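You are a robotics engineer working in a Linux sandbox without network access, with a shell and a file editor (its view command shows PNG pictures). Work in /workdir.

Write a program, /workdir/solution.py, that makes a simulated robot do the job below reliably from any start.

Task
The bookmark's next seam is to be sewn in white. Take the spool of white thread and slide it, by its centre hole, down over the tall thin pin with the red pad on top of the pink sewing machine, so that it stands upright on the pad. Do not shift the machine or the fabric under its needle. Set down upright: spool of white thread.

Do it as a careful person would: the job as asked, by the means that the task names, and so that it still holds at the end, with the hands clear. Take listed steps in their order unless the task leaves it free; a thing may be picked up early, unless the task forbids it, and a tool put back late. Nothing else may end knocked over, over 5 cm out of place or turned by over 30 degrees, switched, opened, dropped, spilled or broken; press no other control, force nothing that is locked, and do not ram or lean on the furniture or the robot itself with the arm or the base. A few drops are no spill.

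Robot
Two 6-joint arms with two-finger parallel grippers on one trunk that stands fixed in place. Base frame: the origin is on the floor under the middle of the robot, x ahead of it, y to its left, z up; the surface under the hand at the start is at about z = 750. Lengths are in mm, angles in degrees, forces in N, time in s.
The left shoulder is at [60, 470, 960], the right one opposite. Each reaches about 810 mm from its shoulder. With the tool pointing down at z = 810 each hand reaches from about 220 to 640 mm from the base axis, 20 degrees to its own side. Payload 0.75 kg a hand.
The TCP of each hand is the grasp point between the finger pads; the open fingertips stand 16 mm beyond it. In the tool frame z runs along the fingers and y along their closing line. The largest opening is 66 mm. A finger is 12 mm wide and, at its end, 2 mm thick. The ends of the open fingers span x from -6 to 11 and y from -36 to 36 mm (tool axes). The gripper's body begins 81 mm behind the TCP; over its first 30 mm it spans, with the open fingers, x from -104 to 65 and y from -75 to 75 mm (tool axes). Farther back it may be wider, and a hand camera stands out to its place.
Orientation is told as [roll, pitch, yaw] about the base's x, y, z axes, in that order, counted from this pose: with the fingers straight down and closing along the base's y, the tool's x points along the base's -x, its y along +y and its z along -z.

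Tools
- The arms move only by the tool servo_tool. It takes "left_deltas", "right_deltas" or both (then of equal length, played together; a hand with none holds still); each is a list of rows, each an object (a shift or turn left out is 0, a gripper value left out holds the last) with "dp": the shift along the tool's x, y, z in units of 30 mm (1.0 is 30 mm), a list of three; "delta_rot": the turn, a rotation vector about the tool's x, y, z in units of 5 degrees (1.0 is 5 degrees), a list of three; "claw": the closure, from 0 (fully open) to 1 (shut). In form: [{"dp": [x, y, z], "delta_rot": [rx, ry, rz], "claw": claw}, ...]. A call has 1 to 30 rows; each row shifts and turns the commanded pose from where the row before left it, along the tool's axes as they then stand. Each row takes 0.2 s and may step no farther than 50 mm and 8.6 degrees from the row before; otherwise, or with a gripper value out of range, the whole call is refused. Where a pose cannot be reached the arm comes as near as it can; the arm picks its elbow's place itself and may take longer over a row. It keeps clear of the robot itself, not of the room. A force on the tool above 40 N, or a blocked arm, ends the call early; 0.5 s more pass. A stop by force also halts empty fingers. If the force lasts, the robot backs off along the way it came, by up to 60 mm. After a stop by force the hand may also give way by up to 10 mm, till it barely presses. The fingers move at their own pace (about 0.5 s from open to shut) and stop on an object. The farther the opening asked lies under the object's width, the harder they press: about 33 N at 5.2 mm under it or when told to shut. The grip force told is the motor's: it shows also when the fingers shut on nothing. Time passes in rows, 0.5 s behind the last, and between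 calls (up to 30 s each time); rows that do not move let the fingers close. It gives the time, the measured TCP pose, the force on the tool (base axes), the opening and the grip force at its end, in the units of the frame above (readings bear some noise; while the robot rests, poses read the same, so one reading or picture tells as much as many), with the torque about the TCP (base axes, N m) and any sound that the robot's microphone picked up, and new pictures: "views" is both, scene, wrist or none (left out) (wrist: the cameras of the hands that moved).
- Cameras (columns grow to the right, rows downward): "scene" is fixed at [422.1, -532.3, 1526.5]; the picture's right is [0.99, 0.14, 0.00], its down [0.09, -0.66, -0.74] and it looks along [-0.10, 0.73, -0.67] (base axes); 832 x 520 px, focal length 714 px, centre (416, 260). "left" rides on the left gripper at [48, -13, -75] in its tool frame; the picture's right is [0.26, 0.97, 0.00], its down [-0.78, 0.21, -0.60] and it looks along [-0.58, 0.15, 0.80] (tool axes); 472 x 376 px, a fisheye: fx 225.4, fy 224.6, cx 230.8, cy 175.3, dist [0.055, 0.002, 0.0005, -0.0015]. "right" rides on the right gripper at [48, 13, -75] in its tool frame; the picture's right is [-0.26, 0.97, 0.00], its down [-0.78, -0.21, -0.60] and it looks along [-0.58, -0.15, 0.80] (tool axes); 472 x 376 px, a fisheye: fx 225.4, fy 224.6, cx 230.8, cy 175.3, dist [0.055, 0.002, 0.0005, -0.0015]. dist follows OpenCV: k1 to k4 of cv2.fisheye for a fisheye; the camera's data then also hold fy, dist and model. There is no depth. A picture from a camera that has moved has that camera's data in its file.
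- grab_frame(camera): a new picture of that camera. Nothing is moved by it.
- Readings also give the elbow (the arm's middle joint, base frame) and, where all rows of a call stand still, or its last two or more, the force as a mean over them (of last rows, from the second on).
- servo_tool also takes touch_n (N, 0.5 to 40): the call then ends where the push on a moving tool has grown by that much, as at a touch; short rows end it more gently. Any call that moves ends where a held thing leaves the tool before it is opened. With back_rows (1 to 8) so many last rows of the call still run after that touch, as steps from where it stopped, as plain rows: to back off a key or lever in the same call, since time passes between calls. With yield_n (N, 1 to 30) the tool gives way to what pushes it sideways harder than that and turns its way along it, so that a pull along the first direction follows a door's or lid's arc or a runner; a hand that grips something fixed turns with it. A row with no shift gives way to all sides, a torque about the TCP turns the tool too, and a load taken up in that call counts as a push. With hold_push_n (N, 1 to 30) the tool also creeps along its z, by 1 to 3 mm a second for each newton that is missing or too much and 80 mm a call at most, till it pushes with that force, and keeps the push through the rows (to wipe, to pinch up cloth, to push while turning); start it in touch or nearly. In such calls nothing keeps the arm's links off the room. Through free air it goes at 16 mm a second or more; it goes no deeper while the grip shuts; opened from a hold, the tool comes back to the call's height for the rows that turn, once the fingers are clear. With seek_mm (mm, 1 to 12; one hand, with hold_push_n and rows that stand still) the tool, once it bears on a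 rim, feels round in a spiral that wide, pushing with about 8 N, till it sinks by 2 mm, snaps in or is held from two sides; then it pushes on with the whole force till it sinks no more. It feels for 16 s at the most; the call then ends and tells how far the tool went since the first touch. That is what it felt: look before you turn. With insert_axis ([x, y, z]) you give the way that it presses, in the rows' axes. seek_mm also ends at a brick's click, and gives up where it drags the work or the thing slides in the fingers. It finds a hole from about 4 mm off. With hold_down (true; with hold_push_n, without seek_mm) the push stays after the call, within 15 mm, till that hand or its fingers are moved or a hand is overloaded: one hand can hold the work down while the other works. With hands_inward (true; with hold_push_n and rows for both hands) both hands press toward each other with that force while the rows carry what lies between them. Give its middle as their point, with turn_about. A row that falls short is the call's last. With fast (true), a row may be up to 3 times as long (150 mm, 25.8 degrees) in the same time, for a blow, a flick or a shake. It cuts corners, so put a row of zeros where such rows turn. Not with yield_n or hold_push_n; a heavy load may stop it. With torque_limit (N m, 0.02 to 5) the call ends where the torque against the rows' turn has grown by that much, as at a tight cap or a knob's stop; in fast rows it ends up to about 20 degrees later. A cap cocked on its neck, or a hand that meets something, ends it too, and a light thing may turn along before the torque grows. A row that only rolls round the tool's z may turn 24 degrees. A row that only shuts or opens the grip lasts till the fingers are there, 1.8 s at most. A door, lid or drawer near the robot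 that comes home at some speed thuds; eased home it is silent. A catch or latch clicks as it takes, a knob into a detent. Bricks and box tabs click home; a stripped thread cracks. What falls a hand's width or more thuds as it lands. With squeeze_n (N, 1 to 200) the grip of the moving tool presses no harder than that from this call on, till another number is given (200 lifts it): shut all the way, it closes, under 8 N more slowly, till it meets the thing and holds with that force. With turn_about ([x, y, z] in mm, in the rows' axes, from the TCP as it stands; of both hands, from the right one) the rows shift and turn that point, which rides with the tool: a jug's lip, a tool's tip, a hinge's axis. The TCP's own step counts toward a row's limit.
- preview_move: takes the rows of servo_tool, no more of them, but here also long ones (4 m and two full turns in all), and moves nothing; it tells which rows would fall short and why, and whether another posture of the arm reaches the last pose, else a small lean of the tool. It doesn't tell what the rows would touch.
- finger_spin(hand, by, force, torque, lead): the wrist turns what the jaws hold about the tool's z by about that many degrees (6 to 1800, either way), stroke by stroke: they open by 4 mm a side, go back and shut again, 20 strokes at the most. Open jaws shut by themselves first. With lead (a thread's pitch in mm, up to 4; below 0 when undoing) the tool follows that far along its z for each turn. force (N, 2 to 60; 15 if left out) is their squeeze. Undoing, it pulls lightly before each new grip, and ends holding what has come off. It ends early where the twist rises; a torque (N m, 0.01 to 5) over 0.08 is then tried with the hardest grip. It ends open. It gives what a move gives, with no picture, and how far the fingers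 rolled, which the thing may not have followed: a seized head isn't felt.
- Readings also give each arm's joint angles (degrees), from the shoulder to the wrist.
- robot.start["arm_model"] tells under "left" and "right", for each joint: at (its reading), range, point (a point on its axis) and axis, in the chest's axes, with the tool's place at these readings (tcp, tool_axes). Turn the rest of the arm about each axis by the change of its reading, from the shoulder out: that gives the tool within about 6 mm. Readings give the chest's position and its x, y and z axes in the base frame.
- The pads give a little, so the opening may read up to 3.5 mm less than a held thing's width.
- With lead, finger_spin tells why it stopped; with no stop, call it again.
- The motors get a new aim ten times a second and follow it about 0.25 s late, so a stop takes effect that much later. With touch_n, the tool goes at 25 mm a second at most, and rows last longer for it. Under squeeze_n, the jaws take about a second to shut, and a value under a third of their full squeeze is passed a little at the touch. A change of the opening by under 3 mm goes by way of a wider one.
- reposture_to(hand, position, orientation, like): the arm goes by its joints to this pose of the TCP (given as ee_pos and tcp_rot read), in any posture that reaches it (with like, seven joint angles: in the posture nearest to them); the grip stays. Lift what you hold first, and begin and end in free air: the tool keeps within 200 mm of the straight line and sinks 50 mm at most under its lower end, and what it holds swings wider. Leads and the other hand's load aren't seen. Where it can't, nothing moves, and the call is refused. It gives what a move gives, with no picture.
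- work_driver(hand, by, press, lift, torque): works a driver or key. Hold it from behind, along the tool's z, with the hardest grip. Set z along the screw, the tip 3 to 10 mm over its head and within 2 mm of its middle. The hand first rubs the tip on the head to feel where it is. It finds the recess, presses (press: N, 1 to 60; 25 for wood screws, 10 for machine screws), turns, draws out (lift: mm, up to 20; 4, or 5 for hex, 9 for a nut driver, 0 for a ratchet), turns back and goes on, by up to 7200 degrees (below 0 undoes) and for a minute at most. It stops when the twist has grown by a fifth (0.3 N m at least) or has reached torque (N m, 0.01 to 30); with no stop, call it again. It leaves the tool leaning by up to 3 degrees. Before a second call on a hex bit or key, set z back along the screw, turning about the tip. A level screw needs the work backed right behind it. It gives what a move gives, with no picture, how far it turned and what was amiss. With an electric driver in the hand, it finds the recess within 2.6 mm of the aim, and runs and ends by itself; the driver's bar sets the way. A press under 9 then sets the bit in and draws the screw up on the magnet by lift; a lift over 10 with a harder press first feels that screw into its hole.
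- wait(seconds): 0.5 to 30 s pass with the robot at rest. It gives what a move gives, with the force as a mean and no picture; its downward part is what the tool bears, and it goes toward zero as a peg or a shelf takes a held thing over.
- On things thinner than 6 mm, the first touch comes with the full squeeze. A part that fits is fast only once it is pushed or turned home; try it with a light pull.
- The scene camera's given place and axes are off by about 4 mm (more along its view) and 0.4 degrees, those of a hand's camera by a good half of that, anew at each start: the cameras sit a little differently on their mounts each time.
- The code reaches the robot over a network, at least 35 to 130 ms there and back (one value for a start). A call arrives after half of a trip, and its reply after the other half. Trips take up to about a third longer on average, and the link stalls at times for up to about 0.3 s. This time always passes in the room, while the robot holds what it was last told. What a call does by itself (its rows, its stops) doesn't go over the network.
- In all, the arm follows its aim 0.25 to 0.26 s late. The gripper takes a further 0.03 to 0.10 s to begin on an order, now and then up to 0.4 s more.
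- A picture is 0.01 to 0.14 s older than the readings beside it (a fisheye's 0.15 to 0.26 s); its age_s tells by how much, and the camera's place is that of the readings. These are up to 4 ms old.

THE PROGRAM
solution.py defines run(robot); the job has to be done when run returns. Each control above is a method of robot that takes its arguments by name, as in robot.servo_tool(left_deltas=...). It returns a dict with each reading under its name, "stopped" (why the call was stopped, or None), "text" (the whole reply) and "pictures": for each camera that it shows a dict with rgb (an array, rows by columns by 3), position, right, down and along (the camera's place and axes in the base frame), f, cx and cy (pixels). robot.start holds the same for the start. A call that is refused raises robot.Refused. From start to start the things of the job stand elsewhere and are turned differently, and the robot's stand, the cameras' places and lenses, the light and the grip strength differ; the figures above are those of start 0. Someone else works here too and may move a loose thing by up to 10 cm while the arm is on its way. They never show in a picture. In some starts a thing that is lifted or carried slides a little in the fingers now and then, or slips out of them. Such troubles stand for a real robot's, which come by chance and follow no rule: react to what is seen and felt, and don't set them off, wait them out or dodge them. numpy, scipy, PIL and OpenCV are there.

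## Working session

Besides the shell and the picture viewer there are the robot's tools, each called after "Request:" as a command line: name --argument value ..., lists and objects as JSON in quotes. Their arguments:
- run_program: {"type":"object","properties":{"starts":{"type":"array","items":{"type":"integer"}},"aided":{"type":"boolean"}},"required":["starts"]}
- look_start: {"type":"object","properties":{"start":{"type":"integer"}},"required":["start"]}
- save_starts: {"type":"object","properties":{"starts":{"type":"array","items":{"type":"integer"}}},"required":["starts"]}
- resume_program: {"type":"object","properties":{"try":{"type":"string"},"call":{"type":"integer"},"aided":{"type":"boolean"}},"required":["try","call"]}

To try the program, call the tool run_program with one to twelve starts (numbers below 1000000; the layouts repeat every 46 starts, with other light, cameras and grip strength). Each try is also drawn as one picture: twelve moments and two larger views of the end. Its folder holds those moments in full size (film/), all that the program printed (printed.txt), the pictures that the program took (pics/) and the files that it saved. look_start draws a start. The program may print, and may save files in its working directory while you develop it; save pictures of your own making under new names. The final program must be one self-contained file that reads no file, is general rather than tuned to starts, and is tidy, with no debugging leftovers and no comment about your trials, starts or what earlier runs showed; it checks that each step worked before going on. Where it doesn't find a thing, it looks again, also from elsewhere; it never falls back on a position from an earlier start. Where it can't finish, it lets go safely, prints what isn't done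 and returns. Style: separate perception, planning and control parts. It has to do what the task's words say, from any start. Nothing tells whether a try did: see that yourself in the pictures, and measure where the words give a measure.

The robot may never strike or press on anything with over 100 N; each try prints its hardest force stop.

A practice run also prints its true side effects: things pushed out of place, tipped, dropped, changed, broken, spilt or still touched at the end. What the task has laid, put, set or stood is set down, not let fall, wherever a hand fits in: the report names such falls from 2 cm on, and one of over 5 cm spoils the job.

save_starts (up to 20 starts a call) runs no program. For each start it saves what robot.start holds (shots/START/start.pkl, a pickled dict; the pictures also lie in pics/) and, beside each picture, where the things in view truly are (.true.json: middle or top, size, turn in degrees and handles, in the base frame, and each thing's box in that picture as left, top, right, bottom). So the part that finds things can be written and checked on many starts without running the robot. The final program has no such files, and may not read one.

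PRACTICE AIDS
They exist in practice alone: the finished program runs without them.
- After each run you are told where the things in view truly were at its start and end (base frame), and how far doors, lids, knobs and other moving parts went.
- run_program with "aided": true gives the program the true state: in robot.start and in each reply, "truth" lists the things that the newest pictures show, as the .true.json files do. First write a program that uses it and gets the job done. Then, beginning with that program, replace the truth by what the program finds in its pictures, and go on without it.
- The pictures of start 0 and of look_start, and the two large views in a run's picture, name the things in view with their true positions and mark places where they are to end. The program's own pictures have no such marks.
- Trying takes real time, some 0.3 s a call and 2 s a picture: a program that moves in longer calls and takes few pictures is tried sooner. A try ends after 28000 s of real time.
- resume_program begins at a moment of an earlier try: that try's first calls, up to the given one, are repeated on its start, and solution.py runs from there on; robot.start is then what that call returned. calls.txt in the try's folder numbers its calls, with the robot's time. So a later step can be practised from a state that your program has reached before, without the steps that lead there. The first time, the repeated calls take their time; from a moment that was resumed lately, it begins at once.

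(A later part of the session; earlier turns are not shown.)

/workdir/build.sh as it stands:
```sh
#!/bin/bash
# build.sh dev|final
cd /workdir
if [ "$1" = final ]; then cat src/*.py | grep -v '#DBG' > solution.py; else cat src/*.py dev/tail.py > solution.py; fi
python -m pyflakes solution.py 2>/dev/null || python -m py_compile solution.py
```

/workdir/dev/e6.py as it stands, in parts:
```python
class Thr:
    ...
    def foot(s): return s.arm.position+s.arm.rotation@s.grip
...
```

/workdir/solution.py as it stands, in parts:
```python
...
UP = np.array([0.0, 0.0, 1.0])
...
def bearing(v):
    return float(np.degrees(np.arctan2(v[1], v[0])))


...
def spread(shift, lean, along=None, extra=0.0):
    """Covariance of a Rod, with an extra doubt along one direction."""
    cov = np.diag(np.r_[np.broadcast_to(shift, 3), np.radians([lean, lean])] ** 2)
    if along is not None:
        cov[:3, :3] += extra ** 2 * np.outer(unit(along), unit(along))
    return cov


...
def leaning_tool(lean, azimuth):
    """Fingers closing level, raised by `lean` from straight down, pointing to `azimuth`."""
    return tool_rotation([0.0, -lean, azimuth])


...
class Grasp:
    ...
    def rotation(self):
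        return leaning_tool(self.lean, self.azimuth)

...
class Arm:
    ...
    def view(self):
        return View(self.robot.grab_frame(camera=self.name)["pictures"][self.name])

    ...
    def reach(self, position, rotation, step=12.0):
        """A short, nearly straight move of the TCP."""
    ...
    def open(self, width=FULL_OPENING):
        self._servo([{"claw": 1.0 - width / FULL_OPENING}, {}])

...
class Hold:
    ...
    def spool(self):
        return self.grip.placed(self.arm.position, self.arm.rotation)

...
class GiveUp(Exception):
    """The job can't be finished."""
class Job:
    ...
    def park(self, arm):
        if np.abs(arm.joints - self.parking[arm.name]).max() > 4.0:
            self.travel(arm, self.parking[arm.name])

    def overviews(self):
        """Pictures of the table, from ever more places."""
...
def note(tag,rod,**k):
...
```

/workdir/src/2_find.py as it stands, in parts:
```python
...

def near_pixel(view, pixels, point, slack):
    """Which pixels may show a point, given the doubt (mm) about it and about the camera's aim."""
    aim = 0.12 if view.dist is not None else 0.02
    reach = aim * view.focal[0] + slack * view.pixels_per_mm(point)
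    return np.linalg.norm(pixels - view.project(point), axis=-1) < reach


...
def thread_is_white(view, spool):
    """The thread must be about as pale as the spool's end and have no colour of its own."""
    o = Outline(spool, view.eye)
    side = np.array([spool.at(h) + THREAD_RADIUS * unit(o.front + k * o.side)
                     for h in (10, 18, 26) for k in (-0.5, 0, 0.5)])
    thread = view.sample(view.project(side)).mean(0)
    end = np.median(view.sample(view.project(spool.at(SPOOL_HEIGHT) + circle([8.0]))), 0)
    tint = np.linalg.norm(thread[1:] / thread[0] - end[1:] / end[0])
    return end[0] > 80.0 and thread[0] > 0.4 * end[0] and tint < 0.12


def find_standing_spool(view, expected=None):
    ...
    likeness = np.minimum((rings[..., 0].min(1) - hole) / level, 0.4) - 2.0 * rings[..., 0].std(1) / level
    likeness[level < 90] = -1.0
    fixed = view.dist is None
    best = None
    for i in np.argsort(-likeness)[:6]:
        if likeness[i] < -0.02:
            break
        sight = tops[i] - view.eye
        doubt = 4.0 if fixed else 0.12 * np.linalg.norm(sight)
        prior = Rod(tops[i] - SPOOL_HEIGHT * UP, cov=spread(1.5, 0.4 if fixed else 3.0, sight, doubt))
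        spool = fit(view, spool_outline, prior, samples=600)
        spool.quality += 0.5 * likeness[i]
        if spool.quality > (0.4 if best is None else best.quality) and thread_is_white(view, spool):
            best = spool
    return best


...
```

```bash
cd /workdir && for d in runs/01[0-4]*; do echo -n "$(basename $d) "; grep ' room ' $d/out.txt | grep -o 'pin.q=[0-9.]*' | tr '\n' ' '; grep -m1 ' grasp ' $d/out.txt | grep -o "hand='[a-z]*', lean=[-0-9.]*" | tr '\n' ' '; grep -m1 ' held ' $d/out.txt | sed -e 's/sd\[[^]]*\]//' | grep -o 'lean\[[^]]*\].*lean=[-0-9.]*' | sed 's/  */ /g'; done; for d in runs/014_start7[0-5]; do grep -e ' search ' -e ' look ' -e ' near ' $d/out.txt | cut -c1-220; done
```

```text
010_start0 pin.q=0.70 hand='left', lean=55.0 lean[-2.76 -1.77] spool.q=0.56 grip=[20.57 -0.2 13.65] lean=54.61
010_start1 pin.q=0.70 hand='left', lean=50.0 lean[-0.4 2.16] spool.q=0.66 grip=[19.19 0.02 16.33] lean=47.69
010_start11 pin.q=0.69 hand='right', lean=-15.0 lean[-1.74 -0.21] spool.q=0.56 grip=[-8.21 0.68 22.46] lean=-16.43
010_start35 pin.q=0.66 hand='right', lean=30.0 lean[-1.9 0.03] spool.q=0.73 grip=[14.06 -0.3 20.57] lean=31.61
010_start36 pin.q=0.71 hand='right', lean=-15.0 lean[-0.13 -1.58] spool.q=0.49 grip=[-7.85 0.9 23.92] lean=-15.05
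010_start4 pin.q=0.67 hand='right', lean=50.0 lean[0.64 1.51] spool.q=0.65 grip=[19.44 -1.19 16.86] lean=51.42
010_start42 pin.q=0.70 hand='right', lean=50.0 lean[ 1.01 -0.21] spool.q=0.58 grip=[18.9 2.05 15.64] lean=50.38
010_start5 pin.q=0.26 hand='left', lean=45.0 lean[-1.01 1.49] spool.q=0.60 grip=[18.57 1.77 17.48] lean=42.40
011_start0 pin.q=0.68 pin.q=0.67 hand='left', lean=50.0 lean[-1.54 -1.91] spool.q=0.61 grip=[20.79 -0.19 15.43] lean=50.73
011_start35 pin.q=0.66 pin.q=0.66 hand='right', lean=30.0 lean[-1.52 -1.02] spool.q=0.61 grip=[ 4.88 -0.27 26.88] lean=16.43
011_start42 pin.q=0.69 pin.q=0.70 hand='right', lean=50.0 lean[1.62 1.61] spool.q=0.62 grip=[22.33 2.21 14.77] lean=51.95
011_start5 pin.q=0.65 pin.q=0.65 hand='left', lean=50.0 lean[ 4.76 -1.13] spool.q=0.71 grip=[16.23 0.98 15.69] lean=50.61
012_start13 pin.q=0.65 pin.q=0.64 hand='left', lean=50.0 lean[0.01 0.94] spool.q=0.58 grip=[20.76 -2.25 17.48] lean=49.20
012_start42 pin.q=0.64 pin.q=0.63 hand='right', lean=50.0 lean[1.77 1.14] spool.q=0.67 grip=[21.57 2.22 14.85] lean=51.41
012_start7 pin.q=0.73 pin.q=0.72 hand='right', lean=55.0 lean[2.09 1.21] spool.q=0.65 grip=[20.19 0.67 13.32] lean=56.88
013_start10 pin.q=0.49 pin.q=0.48 hand='left', lean=55.0 lean[3.44 1.68] spool.q=0.53 grip=[-5.33 -1.97 24.27] lean=-11.34
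013_start12 pin.q=0.66 pin.q=0.66 hand='left', lean=50.0 lean[-3.45 -2.76] spool.q=0.57 grip=[13.78 2.89 14.06] lean=51.50
013_start14 pin.q=0.63 pin.q=0.62 hand='left', lean=55.0 lean[2.02 0.72] spool.q=0.65 grip=[20.44 0.37 13.59] lean=55.24
013_start15 pin.q=0.58 pin.q=0.60 hand='left', lean=50.0 lean[-1.76 0.55] spool.q=0.58 grip=[20.79 -0.58 16.19] lean=48.53
013_start16 pin.q=0.75 pin.q=0.76 hand='left', lean=50.0 lean[-0.25 0.39] spool.q=0.63 grip=[19.72 -1.51 16.61] lean=49.74
013_start26 pin.q=0.56 pin.q=0.51 hand='left', lean=50.0 lean[ 2.36 -0.58] spool.q=0.68 grip=[12.66 1.2 21.87] lean=27.64
013_start27 pin.q=0.74 pin.q=0.73 hand='left', lean=50.0 lean[-0.66 -0.05] spool.q=0.46 grip=[18.85 -2.82 16.38] lean=50.68
013_start30 pin.q=0.67 pin.q=0.66 hand='left', lean=50.0 lean[1.2 0.92] spool.q=0.65 grip=[18.62 -2.5 15.03] lean=49.52
013_start33 pin.q=0.54 pin.q=0.54 hand='left', lean=55.0 lean[-0.55 -2.12] spool.q=0.65 grip=[20.59 -0.28 14.31] lean=56.50
013_start8 pin.q=0.68 pin.q=0.67 hand='left', lean=50.0 lean[ 2.3 -0.68] spool.q=0.58 grip=[19.98 2.57 15.38] lean=55.79
014_start64 pin.q=0.59 pin.q=0.64 hand='left', lean=50.0 lean[-0.09 -2.6 ] spool.q=0.62 grip=[20.89 1.51 16. ] lean=52.30
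014_start65 pin.q=0.62 pin.q=0.63 hand='left', lean=50.0 014_start66 pin.q=0.72 pin.q=0.72 hand='left', lean=50.0 lean[ 2.39 -0.34] spool.q=0.65 grip=[17.75 -0.52 16.64] lean=50.52
014_start67 pin.q=0.74 pin.q=0.75 hand='left', lean=50.0 lean[-1.71 -2.65] spool.q=0.66 grip=[20.2 3.77 15.41] lean=50.72
014_start68 pin.q=0.63 pin.q=0.62 hand='left', lean=50.0 lean[-2.55 -1.06] spool.q=0.63 grip=[20.15 0.16 16.82] lean=50.66
014_start69 pin.q=0.73 pin.q=0.73 hand='left', lean=50.0 lean[0.6 0.23] spool.q=0.62 grip=[20.87 -1.1 14.41] lean=50.00
014_start70 pin.q=0.73 pin.q=0.72 hand='left', lean=50.0 lean[-0.37 -1.74] spool.q=0.63 grip=[20.15 -0.89 14.77] lean=50.77
014_start71 pin.q=0.65 pin.q=0.66 hand='left', lean=50.0 lean[0.25 1.03] spool.q=0.53 grip=[18.82 -1.39 17.44] lean=49.00
014_start74 pin.q=0.60 pin.q=0.61 hand='left', lean=50.0 lean[1.27 0.13] spool.q=0.65 grip=[21.11 1.17 16.34] lean=49.92
014_start75 pin.q=0.66 pin.q=0.64 hand='right', lean=50.0 lean[ 1.62 -0.12] spool.q=0.60 grip=[15.41 0.8 15.08] lean=50.08
014_start77 pin.q=0.61 pin.q=0.57 hand='left', lean=50.0 lean[ 3.24 -0.13] spool.q=0.60 grip=[18.77 -1.39 15.67] lean=51.39
014_start78 pin.q=0.70 pin.q=0.69 hand='left', lean=55.0 [5|4] search [314.25 -12.79 750.47] lean[ 0.11 -0.19] sd[1.59 1.28 3.16 0.35 0.34] spool.q=0.95
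[8|14] look [301.75 -14.41 744.12] lean[-1.11 -1.4 ] sd[0.44 0.79 0.62 0.47 0.65] spool.q=0.97 TRUE ([315.0, -10.0, 771.0], 0)
[10|16] near [301.81 -16.2  745.12] lean[-1.16 -0.94] sd[0.32 0.48 0.32 0.4  0.53] spool.q=0.62 miss=[ 23.38 -44.83 -58.49] TRUE ([315.0, -10.0, 771.0], 0)
[12|18] near [302.44 -16.41 745.3 ] lean[-0.83 -1.19] sd[0.23 0.31 0.17 0.35 0.46] spool.q=0.64 miss=[ 13.66 -24.85 -30.41] TRUE ([315.0, -10.0, 771.0], 0)
[14|21] near [303.24 -16.94 745.77] lean[-0.62 -1.47] sd[0.17 0.23 0.12 0.54 0.7 ] spool.q=0.58 miss=[1.46 0.29 0.76] TRUE ([315.0, -10.0, 771.0], 0)
[5|4] search [390.79 -15.51 750.42] lean[ 0.   -0.03] sd[1.3  1.03 3.39 0.35 0.33] spool.q=0.94
[9|16] look [393.42 -27.28 750.81] lean[-3.13  3.88] sd[0.8  1.12 0.74 0.6  0.73] spool.q=0.75 TRUE ([386.0, -15.0, 771.0], 0)
[11|18] near [390.45 -19.66 752.91] lean[-2.53  2.34] sd[0.44 0.54 0.32 0.42 0.48] spool.q=0.55 miss=[ 25.9  -37.4  -55.24] TRUE ([386.0, -15.0, 771.0], 0)
[13|20] near [389.48 -18.15 752.55] lean[-1.89  2.09] sd[0.29 0.32 0.14 0.35 0.37] spool.q=0.57 miss=[ 15.12 -20.2  -27.08] TRUE ([386.0, -15.0, 771.0], 0)
[15|23] near [386.64 -14.84 752.72] lean[-2.05  2.17] sd[0.17 0.19 0.15 0.61 0.64] spool.q=0.49 miss=[-2.29  3.24  2.18] TRUE ([386.0, -15.0, 771.0], 0)
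[17|24] near [386.39 -14.73 752.98] lean[-1.4   1.61] sd[0.19 0.21 0.16 0.66 0.67] spool.q=0.47 miss=[ 0.26 -0.51  0.46] TRUE ([386.0, -15.0, 771.0], 0)
[5|5] search [370.9  -93.79 751.24] lean[-0.2   0.19] sd[1.48 1.36 3.29 0.35 0.35] spool.q=0.76
[9|17] look [ 370.07 -105.58  750.6 ] lean[0.31 0.74] sd[0.6  0.98 0.63 0.56 0.71] spool.q=0.82 TRUE ([373.0, -100.0, 771.0], 0)
[11|20] near [ 373.01 -105.11  749.57] lean[-0.08  1.06] sd[0.35 0.5  0.31 0.42 0.5 ] spool.q=0.61 miss=[ 26.47 -48.03 -57.44] TRUE ([373.0, -100.0, 771.0], 0)
[13|22] near [ 373.67 -104.85  749.2 ] lean[-0.06  0.72] sd[0.24 0.32 0.14 0.34 0.4 ] spool.q=0.65 miss=[ 13.64 -23.43 -27.4 ] TRUE ([373.0, -100.0, 771.0], 0)
[15|24] near [ 374.24 -103.48  748.66] lean[0.2  0.51] sd[0.17 0.22 0.13 0.52 0.66] spool.q=0.55 miss=[ 0.23  1.25 -0.85] TRUE ([373.0, -100.0, 771.0], 0)
[5|5] search [265.98 -35.47 749.98] lean[ 0.18 -0.09] sd[1.49 1.28 3.26 0.35 0.34] spool.q=0.93
[8|14] look [276.44 -38.53 747.51] lean[-0.88  0.09] sd[0.27 1.01 0.68 0.47 0.81] spool.q=0.73 TRUE ([273.0, -32.0, 771.0], 0)
[10|16] near [265.23 -42.09 761.17] lean[-3.49 -0.84] sd[1.25 3.09 0.93 1.26 1.35] spool.q=0.07 miss=[-26.96  47.93 -43.98] TRUE ([333.0, -31.0, 771.0], 0)
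[14|25] search [326.06 -34.4  750.51] lean[ 0.04 -0.13] sd[1.28 1.3  3.3  0.34 0.34] spool.q=0.96
[18|35] look [349.61 -15.16 748.41] lean[ 0.01 -0.08] sd[0.7  0.78 0.64 0.6  0.64] spool.q=0.77 TRUE ([333.0, -31.0, 771.0], 0)
[20|38] near [350.59 -16.45 749.81] lean[ 0.54 -0.38] sd[0.35 0.49 0.33 0.45 0.55] spool.q=0.55 miss=[ 26.43 -48.12 -56.69] TRUE ([333.0, -31.0, 771.0], 0)
[22|40] near [351.08 -18.24 749.24] lean[ 1.93 -2.68] sd[0.24 0.33 0.2  0.4  0.48] spool.q=0.52 miss=[ 11.66 -26.26 -29.6 ] TRUE ([333.0, -31.0, 771.0], 0)
[24|42] near [349.87 -17.91 750.4 ] lean[ 1.49 -1.55] sd[0.19 0.26 0.1  0.53 0.72] spool.q=0.56 miss=[-2.16  0.89  3.48] TRUE ([333.0, -31.0, 771.0], 0)
[26|44] near [350.04 -17.74 750.47] lean[ 1.59 -1.52] sd[0.19 0.25 0.1  0.58 0.73] spool.q=0.56 miss=[ 0.46 -0.83  3.75] TRUE ([333.0, -31.0, 771.0], 0)
[28|46] near [350.2  -17.98 750.62] lean[ 1.39 -1.54] sd[0.19 0.25 0.1  0.57 0.73] spool.q=0.57 miss=[ 1.34 -1.18  3.9 ] TRUE ([333.0, -31.0, 771.0], 0)
```

```bash
cd /workdir && cp -r src old/src_014 && python - <<'E'
import re
def sub(f,a,b,n=1):
    s=open(f).read();assert s.count(a)>=1,(f,a);open(f,'w').write(s.replace(a,b,n))
F='src/2_find.py'
sub(F,'''def near_pixel(view, pixels, point, slack):
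    """Which pixels may show a point, given the doubt (mm) about it and about the camera's aim."""
    aim = 0.12 if view.dist is not None else 0.02
''','''def near_pixel(view, pixels, point, slack):
    """Which pixels may show a point, given the doubt (mm) about it and about the camera's aim."""
    aim = 0.3 if view.dist is not None else 0.02
''')
sub(F,'''    return end[0] > 80.0 and thread[0] > 0.4 * end[0] and tint < 0.12''','''    return end[0] > 80.0 and thread[0] > 0.33 * end[0] and tint < 0.26''')
sub(F,'''cov=spread(1.5, 0.4 if fixed else 3.0, sight, doubt))''','''cov=spread(1.5, 0.4 if fixed else 5.0, sight, doubt))''')
sub(F,'''        doubt = 4.0 if fixed else 0.12 * np.linalg.norm(sight)''','''        doubt = 4.0 if fixed else 0.15 * np.linalg.norm(sight)''')
E
cat > dev/drop.py <<'E'
_pick=Job.pick;_DROPS=[1]
def _pick2(self,spool):
    _pick(self,spool)
    if _DROPS[0]:
        _DROPS[0]-=1
        arm=self.hold.arm
        rng=np.random.default_rng(int(abs(spool.foot[1])*10))
        az=bearing(arm.rotation[:,2])
        arm.reach(arm.position+15*UP,leaning_tool(10,az))
        arm.reach(arm.position-15*UP,leaning_tool(-5,az+rng.uniform(-70,70)))
        arm.open()
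        self.hold=None
        arm.reach(arm.position+80*UP,arm.rotation)
        for a in self.arms.values(): self.park(a)
        for v in self.overviews(): note('search',None,view=v);note('near',None)
        raise GiveUp('test')
Job.pick=_pick2
E
./build.sh dev && cat dev/drop.py >> solution.py
```

```text
(no output)
```

Request:
run_program --starts '[65,78,34,37,38,39,40,41]' --aided true

```text
start 65: the program ran to its end; ended at 92 s after 52 calls; force stops 0; side effects: spool white tipped; picture: runs/016_start65/film.png
truly, at the start (base frame, mm): spool of white thread middle [271.0, -38.0, 771.0], turned 124.0 degrees; spool pin top [522.0, 60.0, 969.0], turned -90.0 degrees; thread tension knob middle [466.0, 100.0, 924.0], turned to 135.0 degrees (shut 0.0, open 270.0); spindle cap middle [467.0, 51.0, 925.0], turned -90.0 degrees; top thread bobbin middle [475.0, 51.0, 924.0], turned -90.0 degrees; bobbin winder spindle middle [522.0, 18.0, 974.0], turned to -0.0 degrees (shut 0.0, open 360.0); handwheel middle [516.0, -43.0, 908.0], turned to -0.0 degrees (shut 0.0, open 360.0); start and stop button middle [471.0, 0.0, 854.0], slid to -0.0 (shut 0.0, open 2.0); bobbin cover middle [484.0, 130.0, 802.0], slid to 0.0 (shut 0.0, open 34.0); presser foot lever middle [558.0, 127.0, 859.0], turned to -0.0 degrees (shut 0.0, open 75.0); sewing machine middle [514.0, 79.0, 879.0], turned -90.0 degrees; presser foot middle [525.0, 129.0, 820.0], slid to 0.5 (shut 0.0, open 7.0); dotted fabric piece middle [511.0, 164.0, 802.0], its own corners [[467.0, 205.0, 795.0], [467.0, 123.0, 804.0], [555.0, 123.0, 804.0], [554.0, 204.0, 790.0]], 96% lying open; floral fabric piece middle [512.0, 165.0, 800.0], its own corners [[468.0, 204.0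, 788.0], [468.0, 124.0, 803.0], [556.0, 124.0, 803.0], [556.0, 205.0, 789.0]], 98% lying open; lint brush middle [441.0, -116.0, 754.0], turned -82.0 degrees
truly, at the end (base frame, mm): spool of white thread middle [306.0, -118.0, 763.0], turned -151.0 degrees; spool pin top [522.0, 60.0, 969.0], turned -90.0 degrees; thread tension knob middle [466.0, 100.0, 924.0], turned to 135.0 degrees (shut 0.0, open 270.0); spindle cap middle [467.0, 51.0, 925.0], turned -90.0 degrees; top thread bobbin middle [475.0, 51.0, 924.0], turned -90.0 degrees; checked cotton middle [545.0, -425.0, 764.0], its own corners [[462.0, -322.0, 768.0], [459.0, -516.0, 763.0], [616.0, -523.0, 763.0], [619.0, -329.0, 764.0]], 100% lying open; wool pressing mat middle [540.0, -420.0, 756.0], turned -90.0 degrees; dotted fabric piece middle [511.0, 164.0, 802.0], its own corners [[467.0, 205.0, 795.0], [467.0, 123.0, 804.0], [555.0, 123.0, 804.0], [554.0, 204.0, 790.0]], 96% lying open; floral fabric piece middle [512.0, 165.0, 800.0], its own corners [[468.0, 204.0, 788.0], [468.0, 124.0, 803.0], [556.0, 124.0, 803.0], [556.0, 205.0, 789.0]], 98% lying open; presser foot lever middle [558.0, 127.0, 859.0], turned to -0.0 degrees (shut 0.0, open 75.0); bobbin winder spindle middle [522.0, 18.0, 974.0], turned to -0.0 degrees (shut 0.0, open 360.0); handwheel middle [516.0, -43.0, 908.0], turned to -0.0 degrees (shut 0.0, open 360.0); bobbin cover middle [484.0, 130.0, 802.0], slid to 0.0 (shut 0.0, open 34.0); presser foot middle [525.0, 129.0, 820.0], slid to 0.5 (shut 0.0, open 7.0)
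truly, parts that move: thread tension knob turns from 0 (shut) to 270 (open) degrees: 135 at the start, 135 to 135 on the way, 135 at the end; bobbin winder spindle turns from 0 (shut) to 360 (open) degrees: -0 at the start, -0 to -0 on the way, -0 at the end; handwheel turns from 0 (shut) to 360 (open) degrees: -0 at the start, -0 to -0 on the way, -0 at the end; start and stop button slides from 0 (shut) to 2 (open) mm: -0 at the start, -0 to -0 on the way, -0 at the end; bobbin cover slides from 0 (shut) to 34 (open) mm: 0 at the start, 0 to 0 on the way, 0 at the end; presser foot lever turns from 0 (shut) to 75 (open) degrees: -0 at the start, -0 to -0 on the way, -0 at the end; presser foot slides from 0 (shut) to 7 (open) mm: 0.5 at the start, 0.5 to 0.5 on the way, 0.5 at the end; sewing light button slides from 0 (shut) to 2 (open) mm: -0 at the start, -0 to -0 on the way, -0 at the end
Not done: the spool of white thread is not on the pin, as test

start 78: the program ran to its end; ended at 287 s after 155 calls; force stops 2, the hardest at 40 N; side effects: spool white tipped; spindle cap was pushed out of place; yellow pin was pushed out of place; floral piece was pushed out of place; dotted piece was pushed out of place; spindle cap came off; picture: runs/016_start78/film.png
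truly, at the start (base frame, mm): spool of white thread middle [299.0, -120.0, 771.0], turned 85.0 degrees; spool pin top [572.0, 10.0, 969.0], turned -90.0 degrees; thread tension knob middle [516.0, 50.0, 924.0], turned to 135.0 degrees (shut 0.0, open 270.0); spindle cap middle [517.0, 1.0, 925.0], turned -90.0 degrees; top thread bobbin middle [525.0, 1.0, 924.0], turned -90.0 degrees; sewing light button middle [535.0, -42.0, 930.0], slid to -0.0 (shut 0.0, open 2.0); bobbin winder spindle middle [572.0, -32.0, 974.0], turned to -0.0 degrees (shut 0.0, open 360.0); speed switch middle [528.0, -51.0, 905.0], slid to 0.0 (shut 0.0, open 10.0); handwheel middle [566.0, -93.0, 908.0], turned to -0.0 degrees (shut 0.0, open 360.0); start and stop button middle [521.0, -50.0, 854.0], slid to -0.0 (shut 0.0, open 2.0); sewing machine middle [564.0, 29.0, 879.0], turned -90.0 degrees; bobbin cover middle [535.0, 80.0, 802.0], slid to 0.0 (shut 0.0, open 34.0); presser foot lever middle [608.0, 77.0, 859.0], turned to -0.0 degrees (shut 0.0, open 75.0); presser foot middle [575.0, 79.0, 820.0], slid to 0.5 (shut 0.0, open 7.0); dotted fabric piece middle [561.0, 114.0, 802.0], its own corners [[517.0, 155.0, 795.0], [517.0, 73.0, 804.0], [605.0, 73.0, 804.0], [605.0, 154.0, 790.0]], 96% lying open; floral fabric piece middle [562.0, 115.0, 800.0], its own corners [[518.0, 154.0, 788.0], [518.0, 74.0, 803.0], [606.0, 74.0, 803.0], [606.0, 154.0, 789.0]], 98% lying open
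truly, at the end (base frame, mm): spool of white thread middle [343.0, -2.0, 763.0], turned -16.0 degrees; spool pin top [558.0, -13.0, 969.0], turned -68.0 degrees; sewing light button middle [543.0, -76.0, 930.0], slid to -0.0 (shut 0.0, open 2.0); speed switch middle [540.0, -86.0, 905.0], slid to 0.1 (shut 0.0, open 10.0); handwheel middle [591.0, -111.0, 908.0], turned to 0.0 degrees (shut 0.0, open 360.0); bobbin winder spindle middle [574.0, -52.0, 974.0], turned to 0.0 degrees (shut 0.0, open 360.0); top thread bobbin middle [517.0, -40.0, 924.0], turned -79.0 degrees; start and stop button middle [533.0, -88.0, 854.0], slid to -0.0 (shut 0.0, open 2.0); lint brush middle [491.0, -166.0, 754.0], turned -82.0 degrees
truly, parts that move: thread tension knob turns from 0 (shut) to 270 (open) degrees: 135 at the start, 135 to 135 on the way, 135 at the end; sewing light button slides from 0 (shut) to 2 (open) mm: -0 at the start, -0 to -0 on the way, -0 at the end; bobbin winder spindle turns from 0 (shut) to 360 (open) degrees: -0 at the start, -0 to -0 on the way, 0 at the end; speed switch slides from 0 (shut) to 10 (open) mm: 0 at the start, 0 to 6 on the way, 0.1 at the end; handwheel turns from 0 (shut) to 360 (open) degrees: -0 at the start, -0 to -0 on the way, 0 at the end; start and stop button slides from 0 (shut) to 2 (open) mm: -0 at the start, -0 to -0 on the way, -0 at the end; bobbin cover slides from 0 (shut) to 34 (open) mm: 0 at the start, 0 to 0 on the way, 0 at the end; presser foot lever turns from 0 (shut) to 75 (open) degrees: -0 at the start, -0 to -0 on the way, -0 at the end
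Trying again: the grip missed the spool
Trying again: the spool is no longer where it was
Trying again: stopped in row 3 (left hand): the force on the tool passed its limit at 40 N (the readings are from after the stop); the commanded pose is now the measured one
Trying again: the spool is no longer where it was
Trying again: the spool is no longer where it was
Trying again: the spool is no longer where it was
Trying again: stopped in row 8 (left hand): the force on the tool passed its limit at 40 N (the readings are from after the stop); the commanded pose is now the measured one
Trying again: the spool is no longer where it was
Trying again: the grip missed the spool
Not done: the spool of white thread is not on the pin, as test

start 34: the program ran to its end; ended at 92 s after 52 calls; force stops 0; side effects: spool white tipped; spool of white thread was let fall 4 cm into its place; picture: runs/016_start34/film.png
truly, at the start (base frame, mm): spool of white thread middle [280.0, -24.0, 771.0], turned 163.0 degrees; spool pin top [522.0, 60.0, 969.0], turned -90.0 degrees; thread tension knob middle [466.0, 100.0, 924.0], turned to 135.0 degrees (shut 0.0, open 270.0); spindle cap middle [467.0, 51.0, 925.0], turned -90.0 degrees; top thread bobbin middle [475.0, 51.0, 924.0], turned -90.0 degrees; bobbin winder spindle middle [522.0, 18.0, 974.0], turned to -0.0 degrees (shut 0.0, open 360.0); handwheel middle [516.0, -43.0, 908.0], turned to -0.0 degrees (shut 0.0, open 360.0); bobbin cover middle [485.0, 130.0, 802.0], slid to 0.0 (shut 0.0, open 34.0); presser foot lever middle [558.0, 127.0, 859.0], turned to -0.0 degrees (shut 0.0, open 75.0); sewing machine middle [514.0, 79.0, 879.0], turned -90.0 degrees; presser foot middle [525.0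, 129.0, 820.0], slid to 0.5 (shut 0.0, open 7.0); dotted fabric piece middle [511.0, 164.0, 802.0], its own corners [[467.0, 205.0, 795.0], [467.0, 123.0, 804.0], [555.0, 123.0, 804.0], [555.0, 204.0, 790.0]], 96% lying open; floral fabric piece middle [512.0, 165.0, 800.0], its own corners [[468.0, 204.0, 788.0], [468.0, 124.0, 803.0], [556.0, 124.0, 803.0], [556.0, 204.0, 789.0]], 98% lying open; lint brush middle [441.0, -116.0, 754.0], turned -82.0 degrees
truly, at the end (base frame, mm): spool of white thread middle [245.0, -45.0, 771.0], turned 125.0 degrees; spool pin top [522.0, 60.0, 969.0], turned -90.0 degrees; thread tension knob middle [466.0, 100.0, 924.0], turned to 135.0 degrees (shut 0.0, open 270.0); spindle cap middle [467.0, 51.0, 925.0], turned -90.0 degrees; top thread bobbin middle [475.0, 51.0, 924.0], turned -90.0 degrees; checked cotton middle [545.0, -425.0, 764.0], its own corners [[462.0, -322.0, 768.0], [459.0, -516.0, 763.0], [616.0, -523.0, 763.0], [619.0, -329.0, 764.0]], 100% lying open; wool pressing mat middle [540.0, -420.0, 756.0], turned -90.0 degrees; dotted fabric piece middle [511.0, 164.0, 802.0], its own corners [[467.0, 205.0, 795.0], [467.0, 123.0, 804.0], [555.0, 123.0, 804.0], [555.0, 204.0, 790.0]], 96% lying open; floral fabric piece middle [512.0, 165.0, 800.0], its own corners [[468.0, 204.0, 788.0], [468.0, 124.0, 803.0], [556.0, 124.0, 803.0], [556.0, 204.0, 789.0]], 98% lying open; presser foot lever middle [558.0, 127.0, 859.0], turned to -0.0 degrees (shut 0.0, open 75.0); bobbin winder spindle middle [522.0, 18.0, 974.0], turned to -0.0 degrees (shut 0.0, open 360.0); handwheel middle [516.0, -43.0, 908.0], turned to -0.0 degrees (shut 0.0, open 360.0); bobbin cover middle [485.0, 130.0, 802.0], slid to 0.0 (shut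 0.0, open 34.0); presser foot middle [525.0, 129.0, 820.0], slid to 0.5 (shut 0.0, open 7.0)
truly, parts that move: thread tension knob turns from 0 (shut) to 270 (open) degrees: 135 at the start, 135 to 135 on the way, 135 at the end; bobbin winder spindle turns from 0 (shut) to 360 (open) degrees: -0 at the start, -0 to -0 on the way, -0 at the end; handwheel turns from 0 (shut) to 360 (open) degrees: -0 at the start, -0 to -0 on the way, -0 at the end; bobbin cover slides from 0 (shut) to 34 (open) mm: 0 at the start, 0 to 0 on the way, 0 at the end; presser foot lever turns from 0 (shut) to 75 (open) degrees: -0 at the start, -0 to -0 on the way, -0 at the end; presser foot slides from 0 (shut) to 7 (open) mm: 0.5 at the start, 0.5 to 0.5 on the way, 0.5 at the end; start and stop button slides from 0 (shut) to 2 (open) mm: -0 at the start, -0 to -0 on the way, -0 at the end; sewing light button slides from 0 (shut) to 2 (open) mm: -0 at the start, -0 to -0 on the way, -0 at the end
Not done: the spool of white thread is not on the pin, as test

start 37: the program ran to its end; ended at 85 s after 53 calls; force stops 0; side effects: spool white tipped; spool white was dropped, not set down; spool of white thread was let fall 5 cm into its place; picture: runs/016_start37/film.png
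truly, at the start (base frame, mm): spool of white thread middle [246.0, 0.0, 771.0], turned 129.0 degrees; spool pin top [572.0, 60.0, 969.0], turned -90.0 degrees; thread tension knob middle [516.0, 100.0, 924.0], turned to 135.0 degrees (shut 0.0, open 270.0); spindle cap middle [517.0, 51.0, 925.0], turned -90.0 degrees; top thread bobbin middle [525.0, 51.0, 924.0], turned -90.0 degrees; bobbin winder spindle middle [572.0, 18.0, 974.0], turned to -0.0 degrees (shut 0.0, open 360.0); handwheel middle [566.0, -43.0, 908.0], turned to -0.0 degrees (shut 0.0, open 360.0); start and stop button middle [521.0, 0.0, 854.0], slid to -0.0 (shut 0.0, open 2.0); bobbin cover middle [535.0, 130.0, 802.0], slid to 0.0 (shut 0.0, open 34.0); sewing machine middle [564.0, 79.0, 879.0], turned -90.0 degrees; lint brush middle [491.0, -116.0, 754.0], turned -82.0 degrees; presser foot middle [575.0, 129.0, 820.0], slid to 0.5 (shut 0.0, open 7.0); dotted fabric piece middle [561.0, 164.0, 802.0], its own corners [[517.0, 205.0, 795.0], [517.0, 123.0, 804.0], [605.0, 123.0, 804.0], [605.0, 204.0, 790.0]], 96% lying open
truly, at the end (base frame, mm): spool of white thread middle [303.0, -89.0, 763.0], turned -155.0 degrees; spool pin top [572.0, 60.0, 969.0], turned -90.0 degrees; thread tension knob middle [516.0, 100.0, 924.0], turned to 135.0 degrees (shut 0.0, open 270.0); spindle cap middle [517.0, 51.0, 925.0], turned -90.0 degrees; top thread bobbin middle [525.0, 51.0, 924.0], turned -90.0 degrees
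truly, parts that move: thread tension knob turns from 0 (shut) to 270 (open) degrees: 135 at the start, 135 to 135 on the way, 135 at the end; bobbin winder spindle turns from 0 (shut) to 360 (open) degrees: -0 at the start, -0 to -0 on the way, -0 at the end; handwheel turns from 0 (shut) to 360 (open) degrees: -0 at the start, -0 to -0 on the way, -0 at the end; start and stop button slides from 0 (shut) to 2 (open) mm: -0 at the start, -0 to -0 on the way, -0 at the end; bobbin cover slides from 0 (shut) to 34 (open) mm: 0 at the start, 0 to 0 on the way, 0 at the end; presser foot slides from 0 (shut) to 7 (open) mm: 0.5 at the start, 0.5 to 0.5 on the way, 0.5 at the end; sewing light button slides from 0 (shut) to 2 (open) mm: -0 at the start, -0 to -0 on the way, -0 at the end; needle bar slides from 0 (shut) to 15 (open) mm: 0.1 at the start, 0.1 to 0.1 on the way, 0.1 at the end
Not done: the spool of white thread is not on the pin, as test

start 38: the program ran to its end; ended at 116 s after 65 calls; force stops 0; side effects: spool white tipped; spool of white thread was let fall 3 cm into its place; picture: runs/016_start38/film.png
truly, at the start (base frame, mm): spool of white thread middle [235.0, -106.0, 771.0], turned -48.0 degrees; spool pin top [472.0, 110.0, 969.0], turned -90.0 degrees; spindle cap middle [417.0, 101.0, 925.0], turned -90.0 degrees; thread tension knob middle [416.0, 150.0, 924.0], turned to 135.0 degrees (shut 0.0, open 270.0); top thread bobbin middle [425.0, 101.0, 924.0], turned -90.0 degrees; sewing light button middle [435.0, 58.0, 930.0], slid to -0.0 (shut 0.0, open 2.0); bobbin winder spindle middle [472.0, 68.0, 974.0], turned to -0.0 degrees (shut 0.0, open 360.0); handwheel middle [466.0, 7.0, 908.0], turned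 to -0.0 degrees (shut 0.0, open 360.0); start and stop button middle [421.0, 50.0, 854.0], slid to -0.0 (shut 0.0, open 2.0); sewing machine middle [464.0, 129.0, 879.0], turned -90.0 degrees; bobbin cover middle [435.0, 180.0, 802.0], slid to 0.0 (shut 0.0, open 34.0); presser foot middle [475.0, 179.0, 820.0], slid to 0.5 (shut 0.0, open 7.0); dotted fabric piece middle [461.0, 214.0, 802.0], its own corners [[417.0, 255.0, 795.0], [417.0, 173.0, 804.0], [505.0, 173.0, 804.0], [505.0, 254.0, 790.0]], 96% lying open; lint brush middle [391.0, -66.0, 754.0], turned -82.0 degrees
truly, at the end (base frame, mm): spool of white thread middle [290.0, -80.0, 763.0], turned 42.0 degrees; spool pin top [472.0, 110.0, 969.0], turned -90.0 degrees; thread tension knob middle [416.0, 150.0, 924.0], turned to 135.0 degrees (shut 0.0, open 270.0); spindle cap middle [417.0, 101.0, 925.0], turned -90.0 degrees; top thread bobbin middle [425.0, 101.0, 924.0], turned -90.0 degrees; needle bar middle [470.0, 179.0, 854.0], slid to 0.1 (shut 0.0, open 15.0); bobbin winder spindle middle [472.0, 68.0, 974.0], turned to -0.0 degrees (shut 0.0, open 360.0); sewing light button middle [435.0, 58.0, 930.0], slid to -0.0 (shut 0.0, open 2.0); dotted fabric piece middle [461.0, 214.0, 802.0], its own corners [[417.0, 255.0, 795.0], [417.0, 173.0, 804.0], [505.0, 173.0, 804.0], [505.0, 254.0, 790.0]], 96% lying open; floral fabric piece middle [462.0, 215.0, 800.0], its own corners [[418.0, 254.0, 788.0], [418.0, 174.0, 803.0], [506.0, 174.0, 803.0], [506.0, 254.0, 789.0]], 98% lying open; presser foot middle [475.0, 179.0, 820.0], slid to 0.5 (shut 0.0, open 7.0); bobbin cover middle [435.0, 180.0, 802.0], slid to 0.0 (shut 0.0, open 34.0); checked cotton middle [495.0, -375.0, 764.0], its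 own corners [[412.0, -272.0, 768.0], [409.0, -466.0, 763.0], [566.0, -473.0, 763.0], [569.0, -279.0, 764.0]], 100% lying open; wool pressing mat middle [490.0, -370.0, 756.0], turned -90.0 degrees; sewing machine middle [464.0, 129.0, 879.0], turned -90.0 degrees; start and stop button middle [421.0, 50.0, 854.0], slid to -0.0 (shut 0.0, open 2.0)
truly, parts that move: thread tension knob turns from 0 (shut) to 270 (open) degrees: 135 at the start, 135 to 135 on the way, 135 at the end; sewing light button slides from 0 (shut) to 2 (open) mm: -0 at the start, -0 to -0 on the way, -0 at the end; bobbin winder spindle turns from 0 (shut) to 360 (open) degrees: -0 at the start, -0 to -0 on the way, -0 at the end; handwheel turns from 0 (shut) to 360 (open) degrees: -0 at the start, -0 to -0 on the way, -0 at the end; start and stop button slides from 0 (shut) to 2 (open) mm: -0 at the start, -0 to -0 on the way, -0 at the end; bobbin cover slides from 0 (shut) to 34 (open) mm: 0 at the start, 0 to 0 on the way, 0 at the end; presser foot slides from 0 (shut) to 7 (open) mm: 0.5 at the start, 0.5 to 0.5 on the way, 0.5 at the end; speed switch slides from 0 (shut) to 10 (open) mm: 0 at the start, 0 to 0 on the way, 0 at the end
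Trying again: the spool is no longer where it was
Not done: the spool of white thread is not on the pin, as test

start 39: the program ran to its end; ended at 88 s after 51 calls; force stops 0; side effects: spool white tipped; spool white was dropped, not set down; spool of white thread was let fall 6 cm into its place; picture: runs/016_start39/film.png
truly, at the start (base frame, mm): spool of white thread middle [379.0, -168.0, 771.0], turned -37.0 degrees; spool pin top [572.0, 10.0, 969.0], turned -90.0 degrees; thread tension knob middle [516.0, 50.0, 924.0], turned to 135.0 degrees (shut 0.0, open 270.0); spindle cap middle [517.0, 1.0, 925.0], turned -90.0 degrees; top thread bobbin middle [525.0, 1.0, 924.0], turned -90.0 degrees; sewing light button middle [535.0, -42.0, 930.0], slid to -0.0 (shut 0.0, open 2.0); bobbin winder spindle middle [572.0, -32.0, 974.0], turned to -0.0 degrees (shut 0.0, open 360.0); handwheel middle [566.0, -93.0, 908.0], turned to -0.0 degrees (shut 0.0, open 360.0); start and stop button middle [521.0, -50.0, 854.0], slid to -0.0 (shut 0.0, open 2.0); lint brush middle [491.0, -166.0, 754.0], turned -82.0 degrees; sewing machine middle [564.0, 29.0, 879.0], turned -90.0 degrees; bobbin cover middle [535.0, 80.0, 802.0], slid to 0.0 (shut 0.0, open 34.0); presser foot middle [575.0, 79.0, 820.0], slid to 0.5 (shut 0.0, open 7.0); presser foot lever middle [608.0, 77.0, 859.0], turned to -0.0 degrees (shut 0.0, open 75.0); dotted fabric piece middle [561.0, 114.0, 802.0], its own corners [[517.0, 155.0, 795.0], [517.0, 73.0, 804.0], [605.0, 73.0, 804.0], [605.0, 154.0, 790.0]], 96% lying open; floral fabric piece middle [562.0, 115.0, 800.0], its own corners [[518.0, 154.0, 788.0], [518.0, 74.0, 803.0], [606.0, 74.0, 803.0],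 [606.0, 154.0, 789.0]], 98% lying open
truly, at the end (base frame, mm): spool of white thread middle [279.0, -112.0, 763.0], turned -20.0 degrees; spool pin top [572.0, 10.0, 969.0], turned -90.0 degrees; handwheel middle [566.0, -93.0, 908.0], turned to -0.0 degrees (shut 0.0, open 360.0); thread tension knob middle [516.0, 50.0, 924.0], turned to 135.0 degrees (shut 0.0, open 270.0); bobbin winder spindle middle [572.0, -32.0, 974.0], turned to -0.0 degrees (shut 0.0, open 360.0); lint brush middle [491.0, -166.0, 754.0], turned -82.0 degrees
truly, parts that move: thread tension knob turns from 0 (shut) to 270 (open) degrees: 135 at the start, 135 to 135 on the way, 135 at the end; sewing light button slides from 0 (shut) to 2 (open) mm: -0 at the start, -0 to -0 on the way, -0 at the end; bobbin winder spindle turns from 0 (shut) to 360 (open) degrees: -0 at the start, -0 to -0 on the way, -0 at the end; handwheel turns from 0 (shut) to 360 (open) degrees: -0 at the start, -0 to -0 on the way, -0 at the end; start and stop button slides from 0 (shut) to 2 (open) mm: -0 at the start, -0 to -0 on the way, -0 at the end; bobbin cover slides from 0 (shut) to 34 (open) mm: 0 at the start, 0 to 0 on the way, 0 at the end; presser foot slides from 0 (shut) to 7 (open) mm: 0.5 at the start, 0.5 to 0.5 on the way, 0.5 at the end; presser foot lever turns from 0 (shut) to 75 (open) degrees: -0 at the start, -0 to -0 on the way, -0 at the end
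Not done: the spool of white thread is not on the pin, as test

start 40: the program ran to its end; ended at 110 s after 62 calls; force stops 0; side effects: spool white tipped; picture: runs/016_start40/film.png
truly, at the start (base frame, mm): spool of white thread middle [341.0, -30.0, 771.0], turned 17.0 degrees; spool pin top [522.0, 110.0, 969.0], turned -90.0 degrees; thread tension knob middle [466.0, 150.0, 924.0], turned to 135.0 degrees (shut 0.0, open 270.0); spindle cap middle [467.0, 101.0, 925.0], turned -90.0 degrees; top thread bobbin middle [475.0, 101.0, 924.0], turned -90.0 degrees; sewing light button middle [485.0, 58.0, 930.0], slid to -0.0 (shut 0.0, open 2.0); bobbin winder spindle middle [522.0, 68.0, 974.0], turned to -0.0 degrees (shut 0.0, open 360.0); speed switch middle [478.0, 49.0, 905.0], slid to 0.0 (shut 0.0, open 10.0); handwheel middle [516.0, 7.0, 908.0], turned to -0.0 degrees (shut 0.0, open 360.0); start and stop button middle [471.0, 50.0, 854.0], slid to -0.0 (shut 0.0, open 2.0); sewing machine middle [514.0, 129.0, 879.0], turned -90.0 degrees; bobbin cover middle [484.0, 180.0, 802.0], slid to 0.0 (shut 0.0, open 34.0); presser foot lever middle [558.0, 177.0, 859.0], turned to -0.0 degrees (shut 0.0, open 75.0); presser foot middle [525.0, 179.0, 820.0], slid to 0.5 (shut 0.0, open 7.0); dotted fabric piece middle [511.0, 214.0, 802.0], its own corners [[467.0, 255.0, 795.0], [467.0, 173.0, 804.0], [555.0, 173.0, 804.0], [554.0, 254.0, 790.0]], 96% lying open; lint brush middle [441.0, -66.0, 754.0], turned -82.0 degrees
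truly, at the end (base frame, mm): spool of white thread middle [350.0, -89.0, 763.0], turned 46.0 degrees; spool pin top [522.0, 110.0, 969.0], turned -90.0 degrees; thread tension knob middle [466.0, 150.0, 924.0], turned to 135.0 degrees (shut 0.0, open 270.0); spindle cap middle [467.0, 101.0, 925.0], turned -90.0 degrees; top thread bobbin middle [475.0, 101.0, 924.0], turned -90.0 degrees; checked cotton middle [545.0, -375.0, 764.0], its own corners [[462.0, -272.0, 768.0], [459.0, -466.0, 763.0], [616.0, -473.0, 763.0], [619.0, -279.0, 764.0]], 100% lying open; wool pressing mat middle [540.0, -370.0, 756.0], turned -90.0 degrees; bobbin winder spindle middle [522.0, 68.0, 974.0], turned to -0.0 degrees (shut 0.0, open 360.0); dotted fabric piece middle [511.0, 214.0, 802.0], its own corners [[467.0, 255.0, 795.0], [467.0, 173.0, 804.0], [555.0, 173.0, 804.0], [554.0, 254.0, 790.0]], 96% lying open; sewing light button middle [485.0, 58.0, 930.0], slid to -0.0 (shut 0.0, open 2.0); floral fabric piece middle [512.0, 215.0, 800.0], its own corners [[468.0, 254.0, 788.0], [468.0, 174.0, 803.0], [556.0, 174.0, 803.0], [556.0, 255.0, 789.0]], 98% lying open; bobbin cover middle [484.0, 180.0, 802.0], slid to 0.0 (shut 0.0, open 34.0); presser foot lever middle [558.0, 177.0, 859.0], turned to -0.0 degrees (shut 0.0, open 75.0)
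truly, parts that move: thread tension knob turns from 0 (shut) to 270 (open) degrees: 135 at the start, 135 to 135 on the way, 135 at the end; sewing light button slides from 0 (shut) to 2 (open) mm: -0 at the start, -0 to -0 on the way, -0 at the end; bobbin winder spindle turns from 0 (shut) to 360 (open) degrees: -0 at the start, -0 to -0 on the way, -0 at the end; speed switch slides from 0 (shut) to 10 (open) mm: 0 at the start, 0 to 0 on the way, 0 at the end; handwheel turns from 0 (shut) to 360 (open) degrees: -0 at the start, -0 to -0 on the way, -0 at the end; start and stop button slides from 0 (shut) to 2 (open) mm: -0 at the start, -0 to -0 on the way, -0 at the end; bobbin cover slides from 0 (shut) to 34 (open) mm: 0 at the start, 0 to 0 on the way, 0 at the end; presser foot lever turns from 0 (shut) to 75 (open) degrees: -0 at the start, -0 to -0 on the way, -0 at the end
Trying again: the spool is no longer where it was
Not done: the spool of white thread is not on the pin, as test

start 41: the program ran to its end; ended at 85 s after 52 calls; force stops 0; side effects: spool white tipped; spool white was dropped, not set down; picture: runs/016_start41/film.png
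truly, at the start (base frame, mm): spool of white thread middle [249.0, 23.0, 771.0], turned -118.0 degrees; spool pin top [522.0, 60.0, 969.0], turned -90.0 degrees; thread tension knob middle [466.0, 100.0, 924.0], turned to 135.0 degrees (shut 0.0, open 270.0); sewing light button middle [485.0, 8.0, 930.0], slid to -0.0 (shut 0.0, open 2.0); spindle cap middle [467.0, 51.0, 925.0], turned -90.0 degrees; top thread bobbin middle [475.0, 51.0, 924.0], turned -90.0 degrees; bobbin winder spindle middle [522.0, 18.0, 974.0], turned to -0.0 degrees (shut 0.0, open 360.0); handwheel middle [516.0, -43.0, 908.0], turned to -0.0 degrees (shut 0.0, open 360.0); start and stop button middle [471.0, 0.0, 854.0], slid to -0.0 (shut 0.0, open 2.0); bobbin cover middle [484.0, 130.0, 802.0], slid to 0.0 (shut 0.0, open 34.0); presser foot lever middle [558.0, 127.0, 859.0], turned to -0.0 degrees (shut 0.0, open 75.0); sewing machine middle [514.0, 79.0, 879.0], turned -90.0 degrees; presser foot middle [525.0, 129.0, 820.0], slid to 0.5 (shut 0.0, open 7.0); dotted fabric piece middle [511.0, 164.0, 802.0], its own corners [[467.0, 205.0, 795.0], [467.0, 123.0, 804.0], [555.0, 123.0, 804.0], [554.0, 204.0, 790.0]], 96% lying open; floral fabric piece middle [512.0, 165.0, 800.0], its own corners [[468.0, 204.0, 788.0], [468.0, 124.0, 803.0], [556.0, 124.0, 803.0], [556.0, 205.0, 789.0]], 98% lying open; lint brush middle [441.0, -116.0, 754.0], turned -82.0 degrees
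truly, at the end (base frame, mm): spool of white thread middle [318.0, -224.0, 763.0], turned 128.0 degrees; spool pin top [522.0, 60.0, 969.0], turned -90.0 degrees; thread tension knob middle [466.0, 100.0, 924.0], turned to 135.0 degrees (shut 0.0, open 270.0); spindle cap middle [467.0, 51.0, 925.0], turned -90.0 degrees; top thread bobbin middle [475.0, 51.0, 924.0], turned -90.0 degrees; checked cotton middle [545.0, -425.0, 764.0], its own corners [[462.0, -322.0, 768.0], [459.0, -516.0, 763.0], [616.0, -523.0, 763.0], [619.0, -329.0, 764.0]], 100% lying open; dotted fabric piece middle [511.0, 164.0, 802.0], its own corners [[467.0, 205.0, 795.0], [467.0, 123.0, 804.0], [555.0, 123.0, 804.0], [554.0, 204.0, 790.0]], 96% lying open; wool pressing mat middle [540.0, -420.0, 756.0], turned -90.0 degrees; floral fabric piece middle [512.0, 165.0, 800.0], its own corners [[468.0, 204.0, 788.0], [468.0, 124.0, 803.0], [556.0, 124.0, 803.0], [556.0, 205.0, 789.0]], 98% lying open; presser foot lever middle [558.0, 127.0, 859.0], turned to -0.0 degrees (shut 0.0, open 75.0); bobbin winder spindle middle [522.0, 18.0, 974.0], turned to -0.0 degrees (shut 0.0, open 360.0); handwheel middle [516.0, -43.0, 908.0], turned to -0.0 degrees (shut 0.0, open 360.0); bobbin cover middle [484.0, 130.0, 802.0], slid to 0.0 (shut 0.0, open 34.0); presser foot middle [525.0, 129.0, 820.0], slid to 0.5 (shut 0.0, open 7.0)
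truly, parts that move: thread tension knob turns from 0 (shut) to 270 (open) degrees: 135 at the start, 135 to 135 on the way, 135 at the end; sewing light button slides from 0 (shut) to 2 (open) mm: -0 at the start, -0 to -0 on the way, -0 at the end; bobbin winder spindle turns from 0 (shut) to 360 (open) degrees: -0 at the start, -0 to -0 on the way, -0 at the end; handwheel turns from 0 (shut) to 360 (open) degrees: -0 at the start, -0 to -0 on the way, -0 at the end; start and stop button slides from 0 (shut) to 2 (open) mm: -0 at the start, -0 to -0 on the way, -0 at the end; bobbin cover slides from 0 (shut) to 34 (open) mm: 0 at the start, 0 to 0 on the way, 0 at the end; presser foot lever turns from 0 (shut) to 75 (open) degrees: -0 at the start, -0 to -0 on the way, -0 at the end; presser foot slides from 0 (shut) to 7 (open) mm: 0.5 at the start, 0.5 to 0.5 on the way, 0.5 at the end
Not done: the spool of white thread is not on the pin, as test
```

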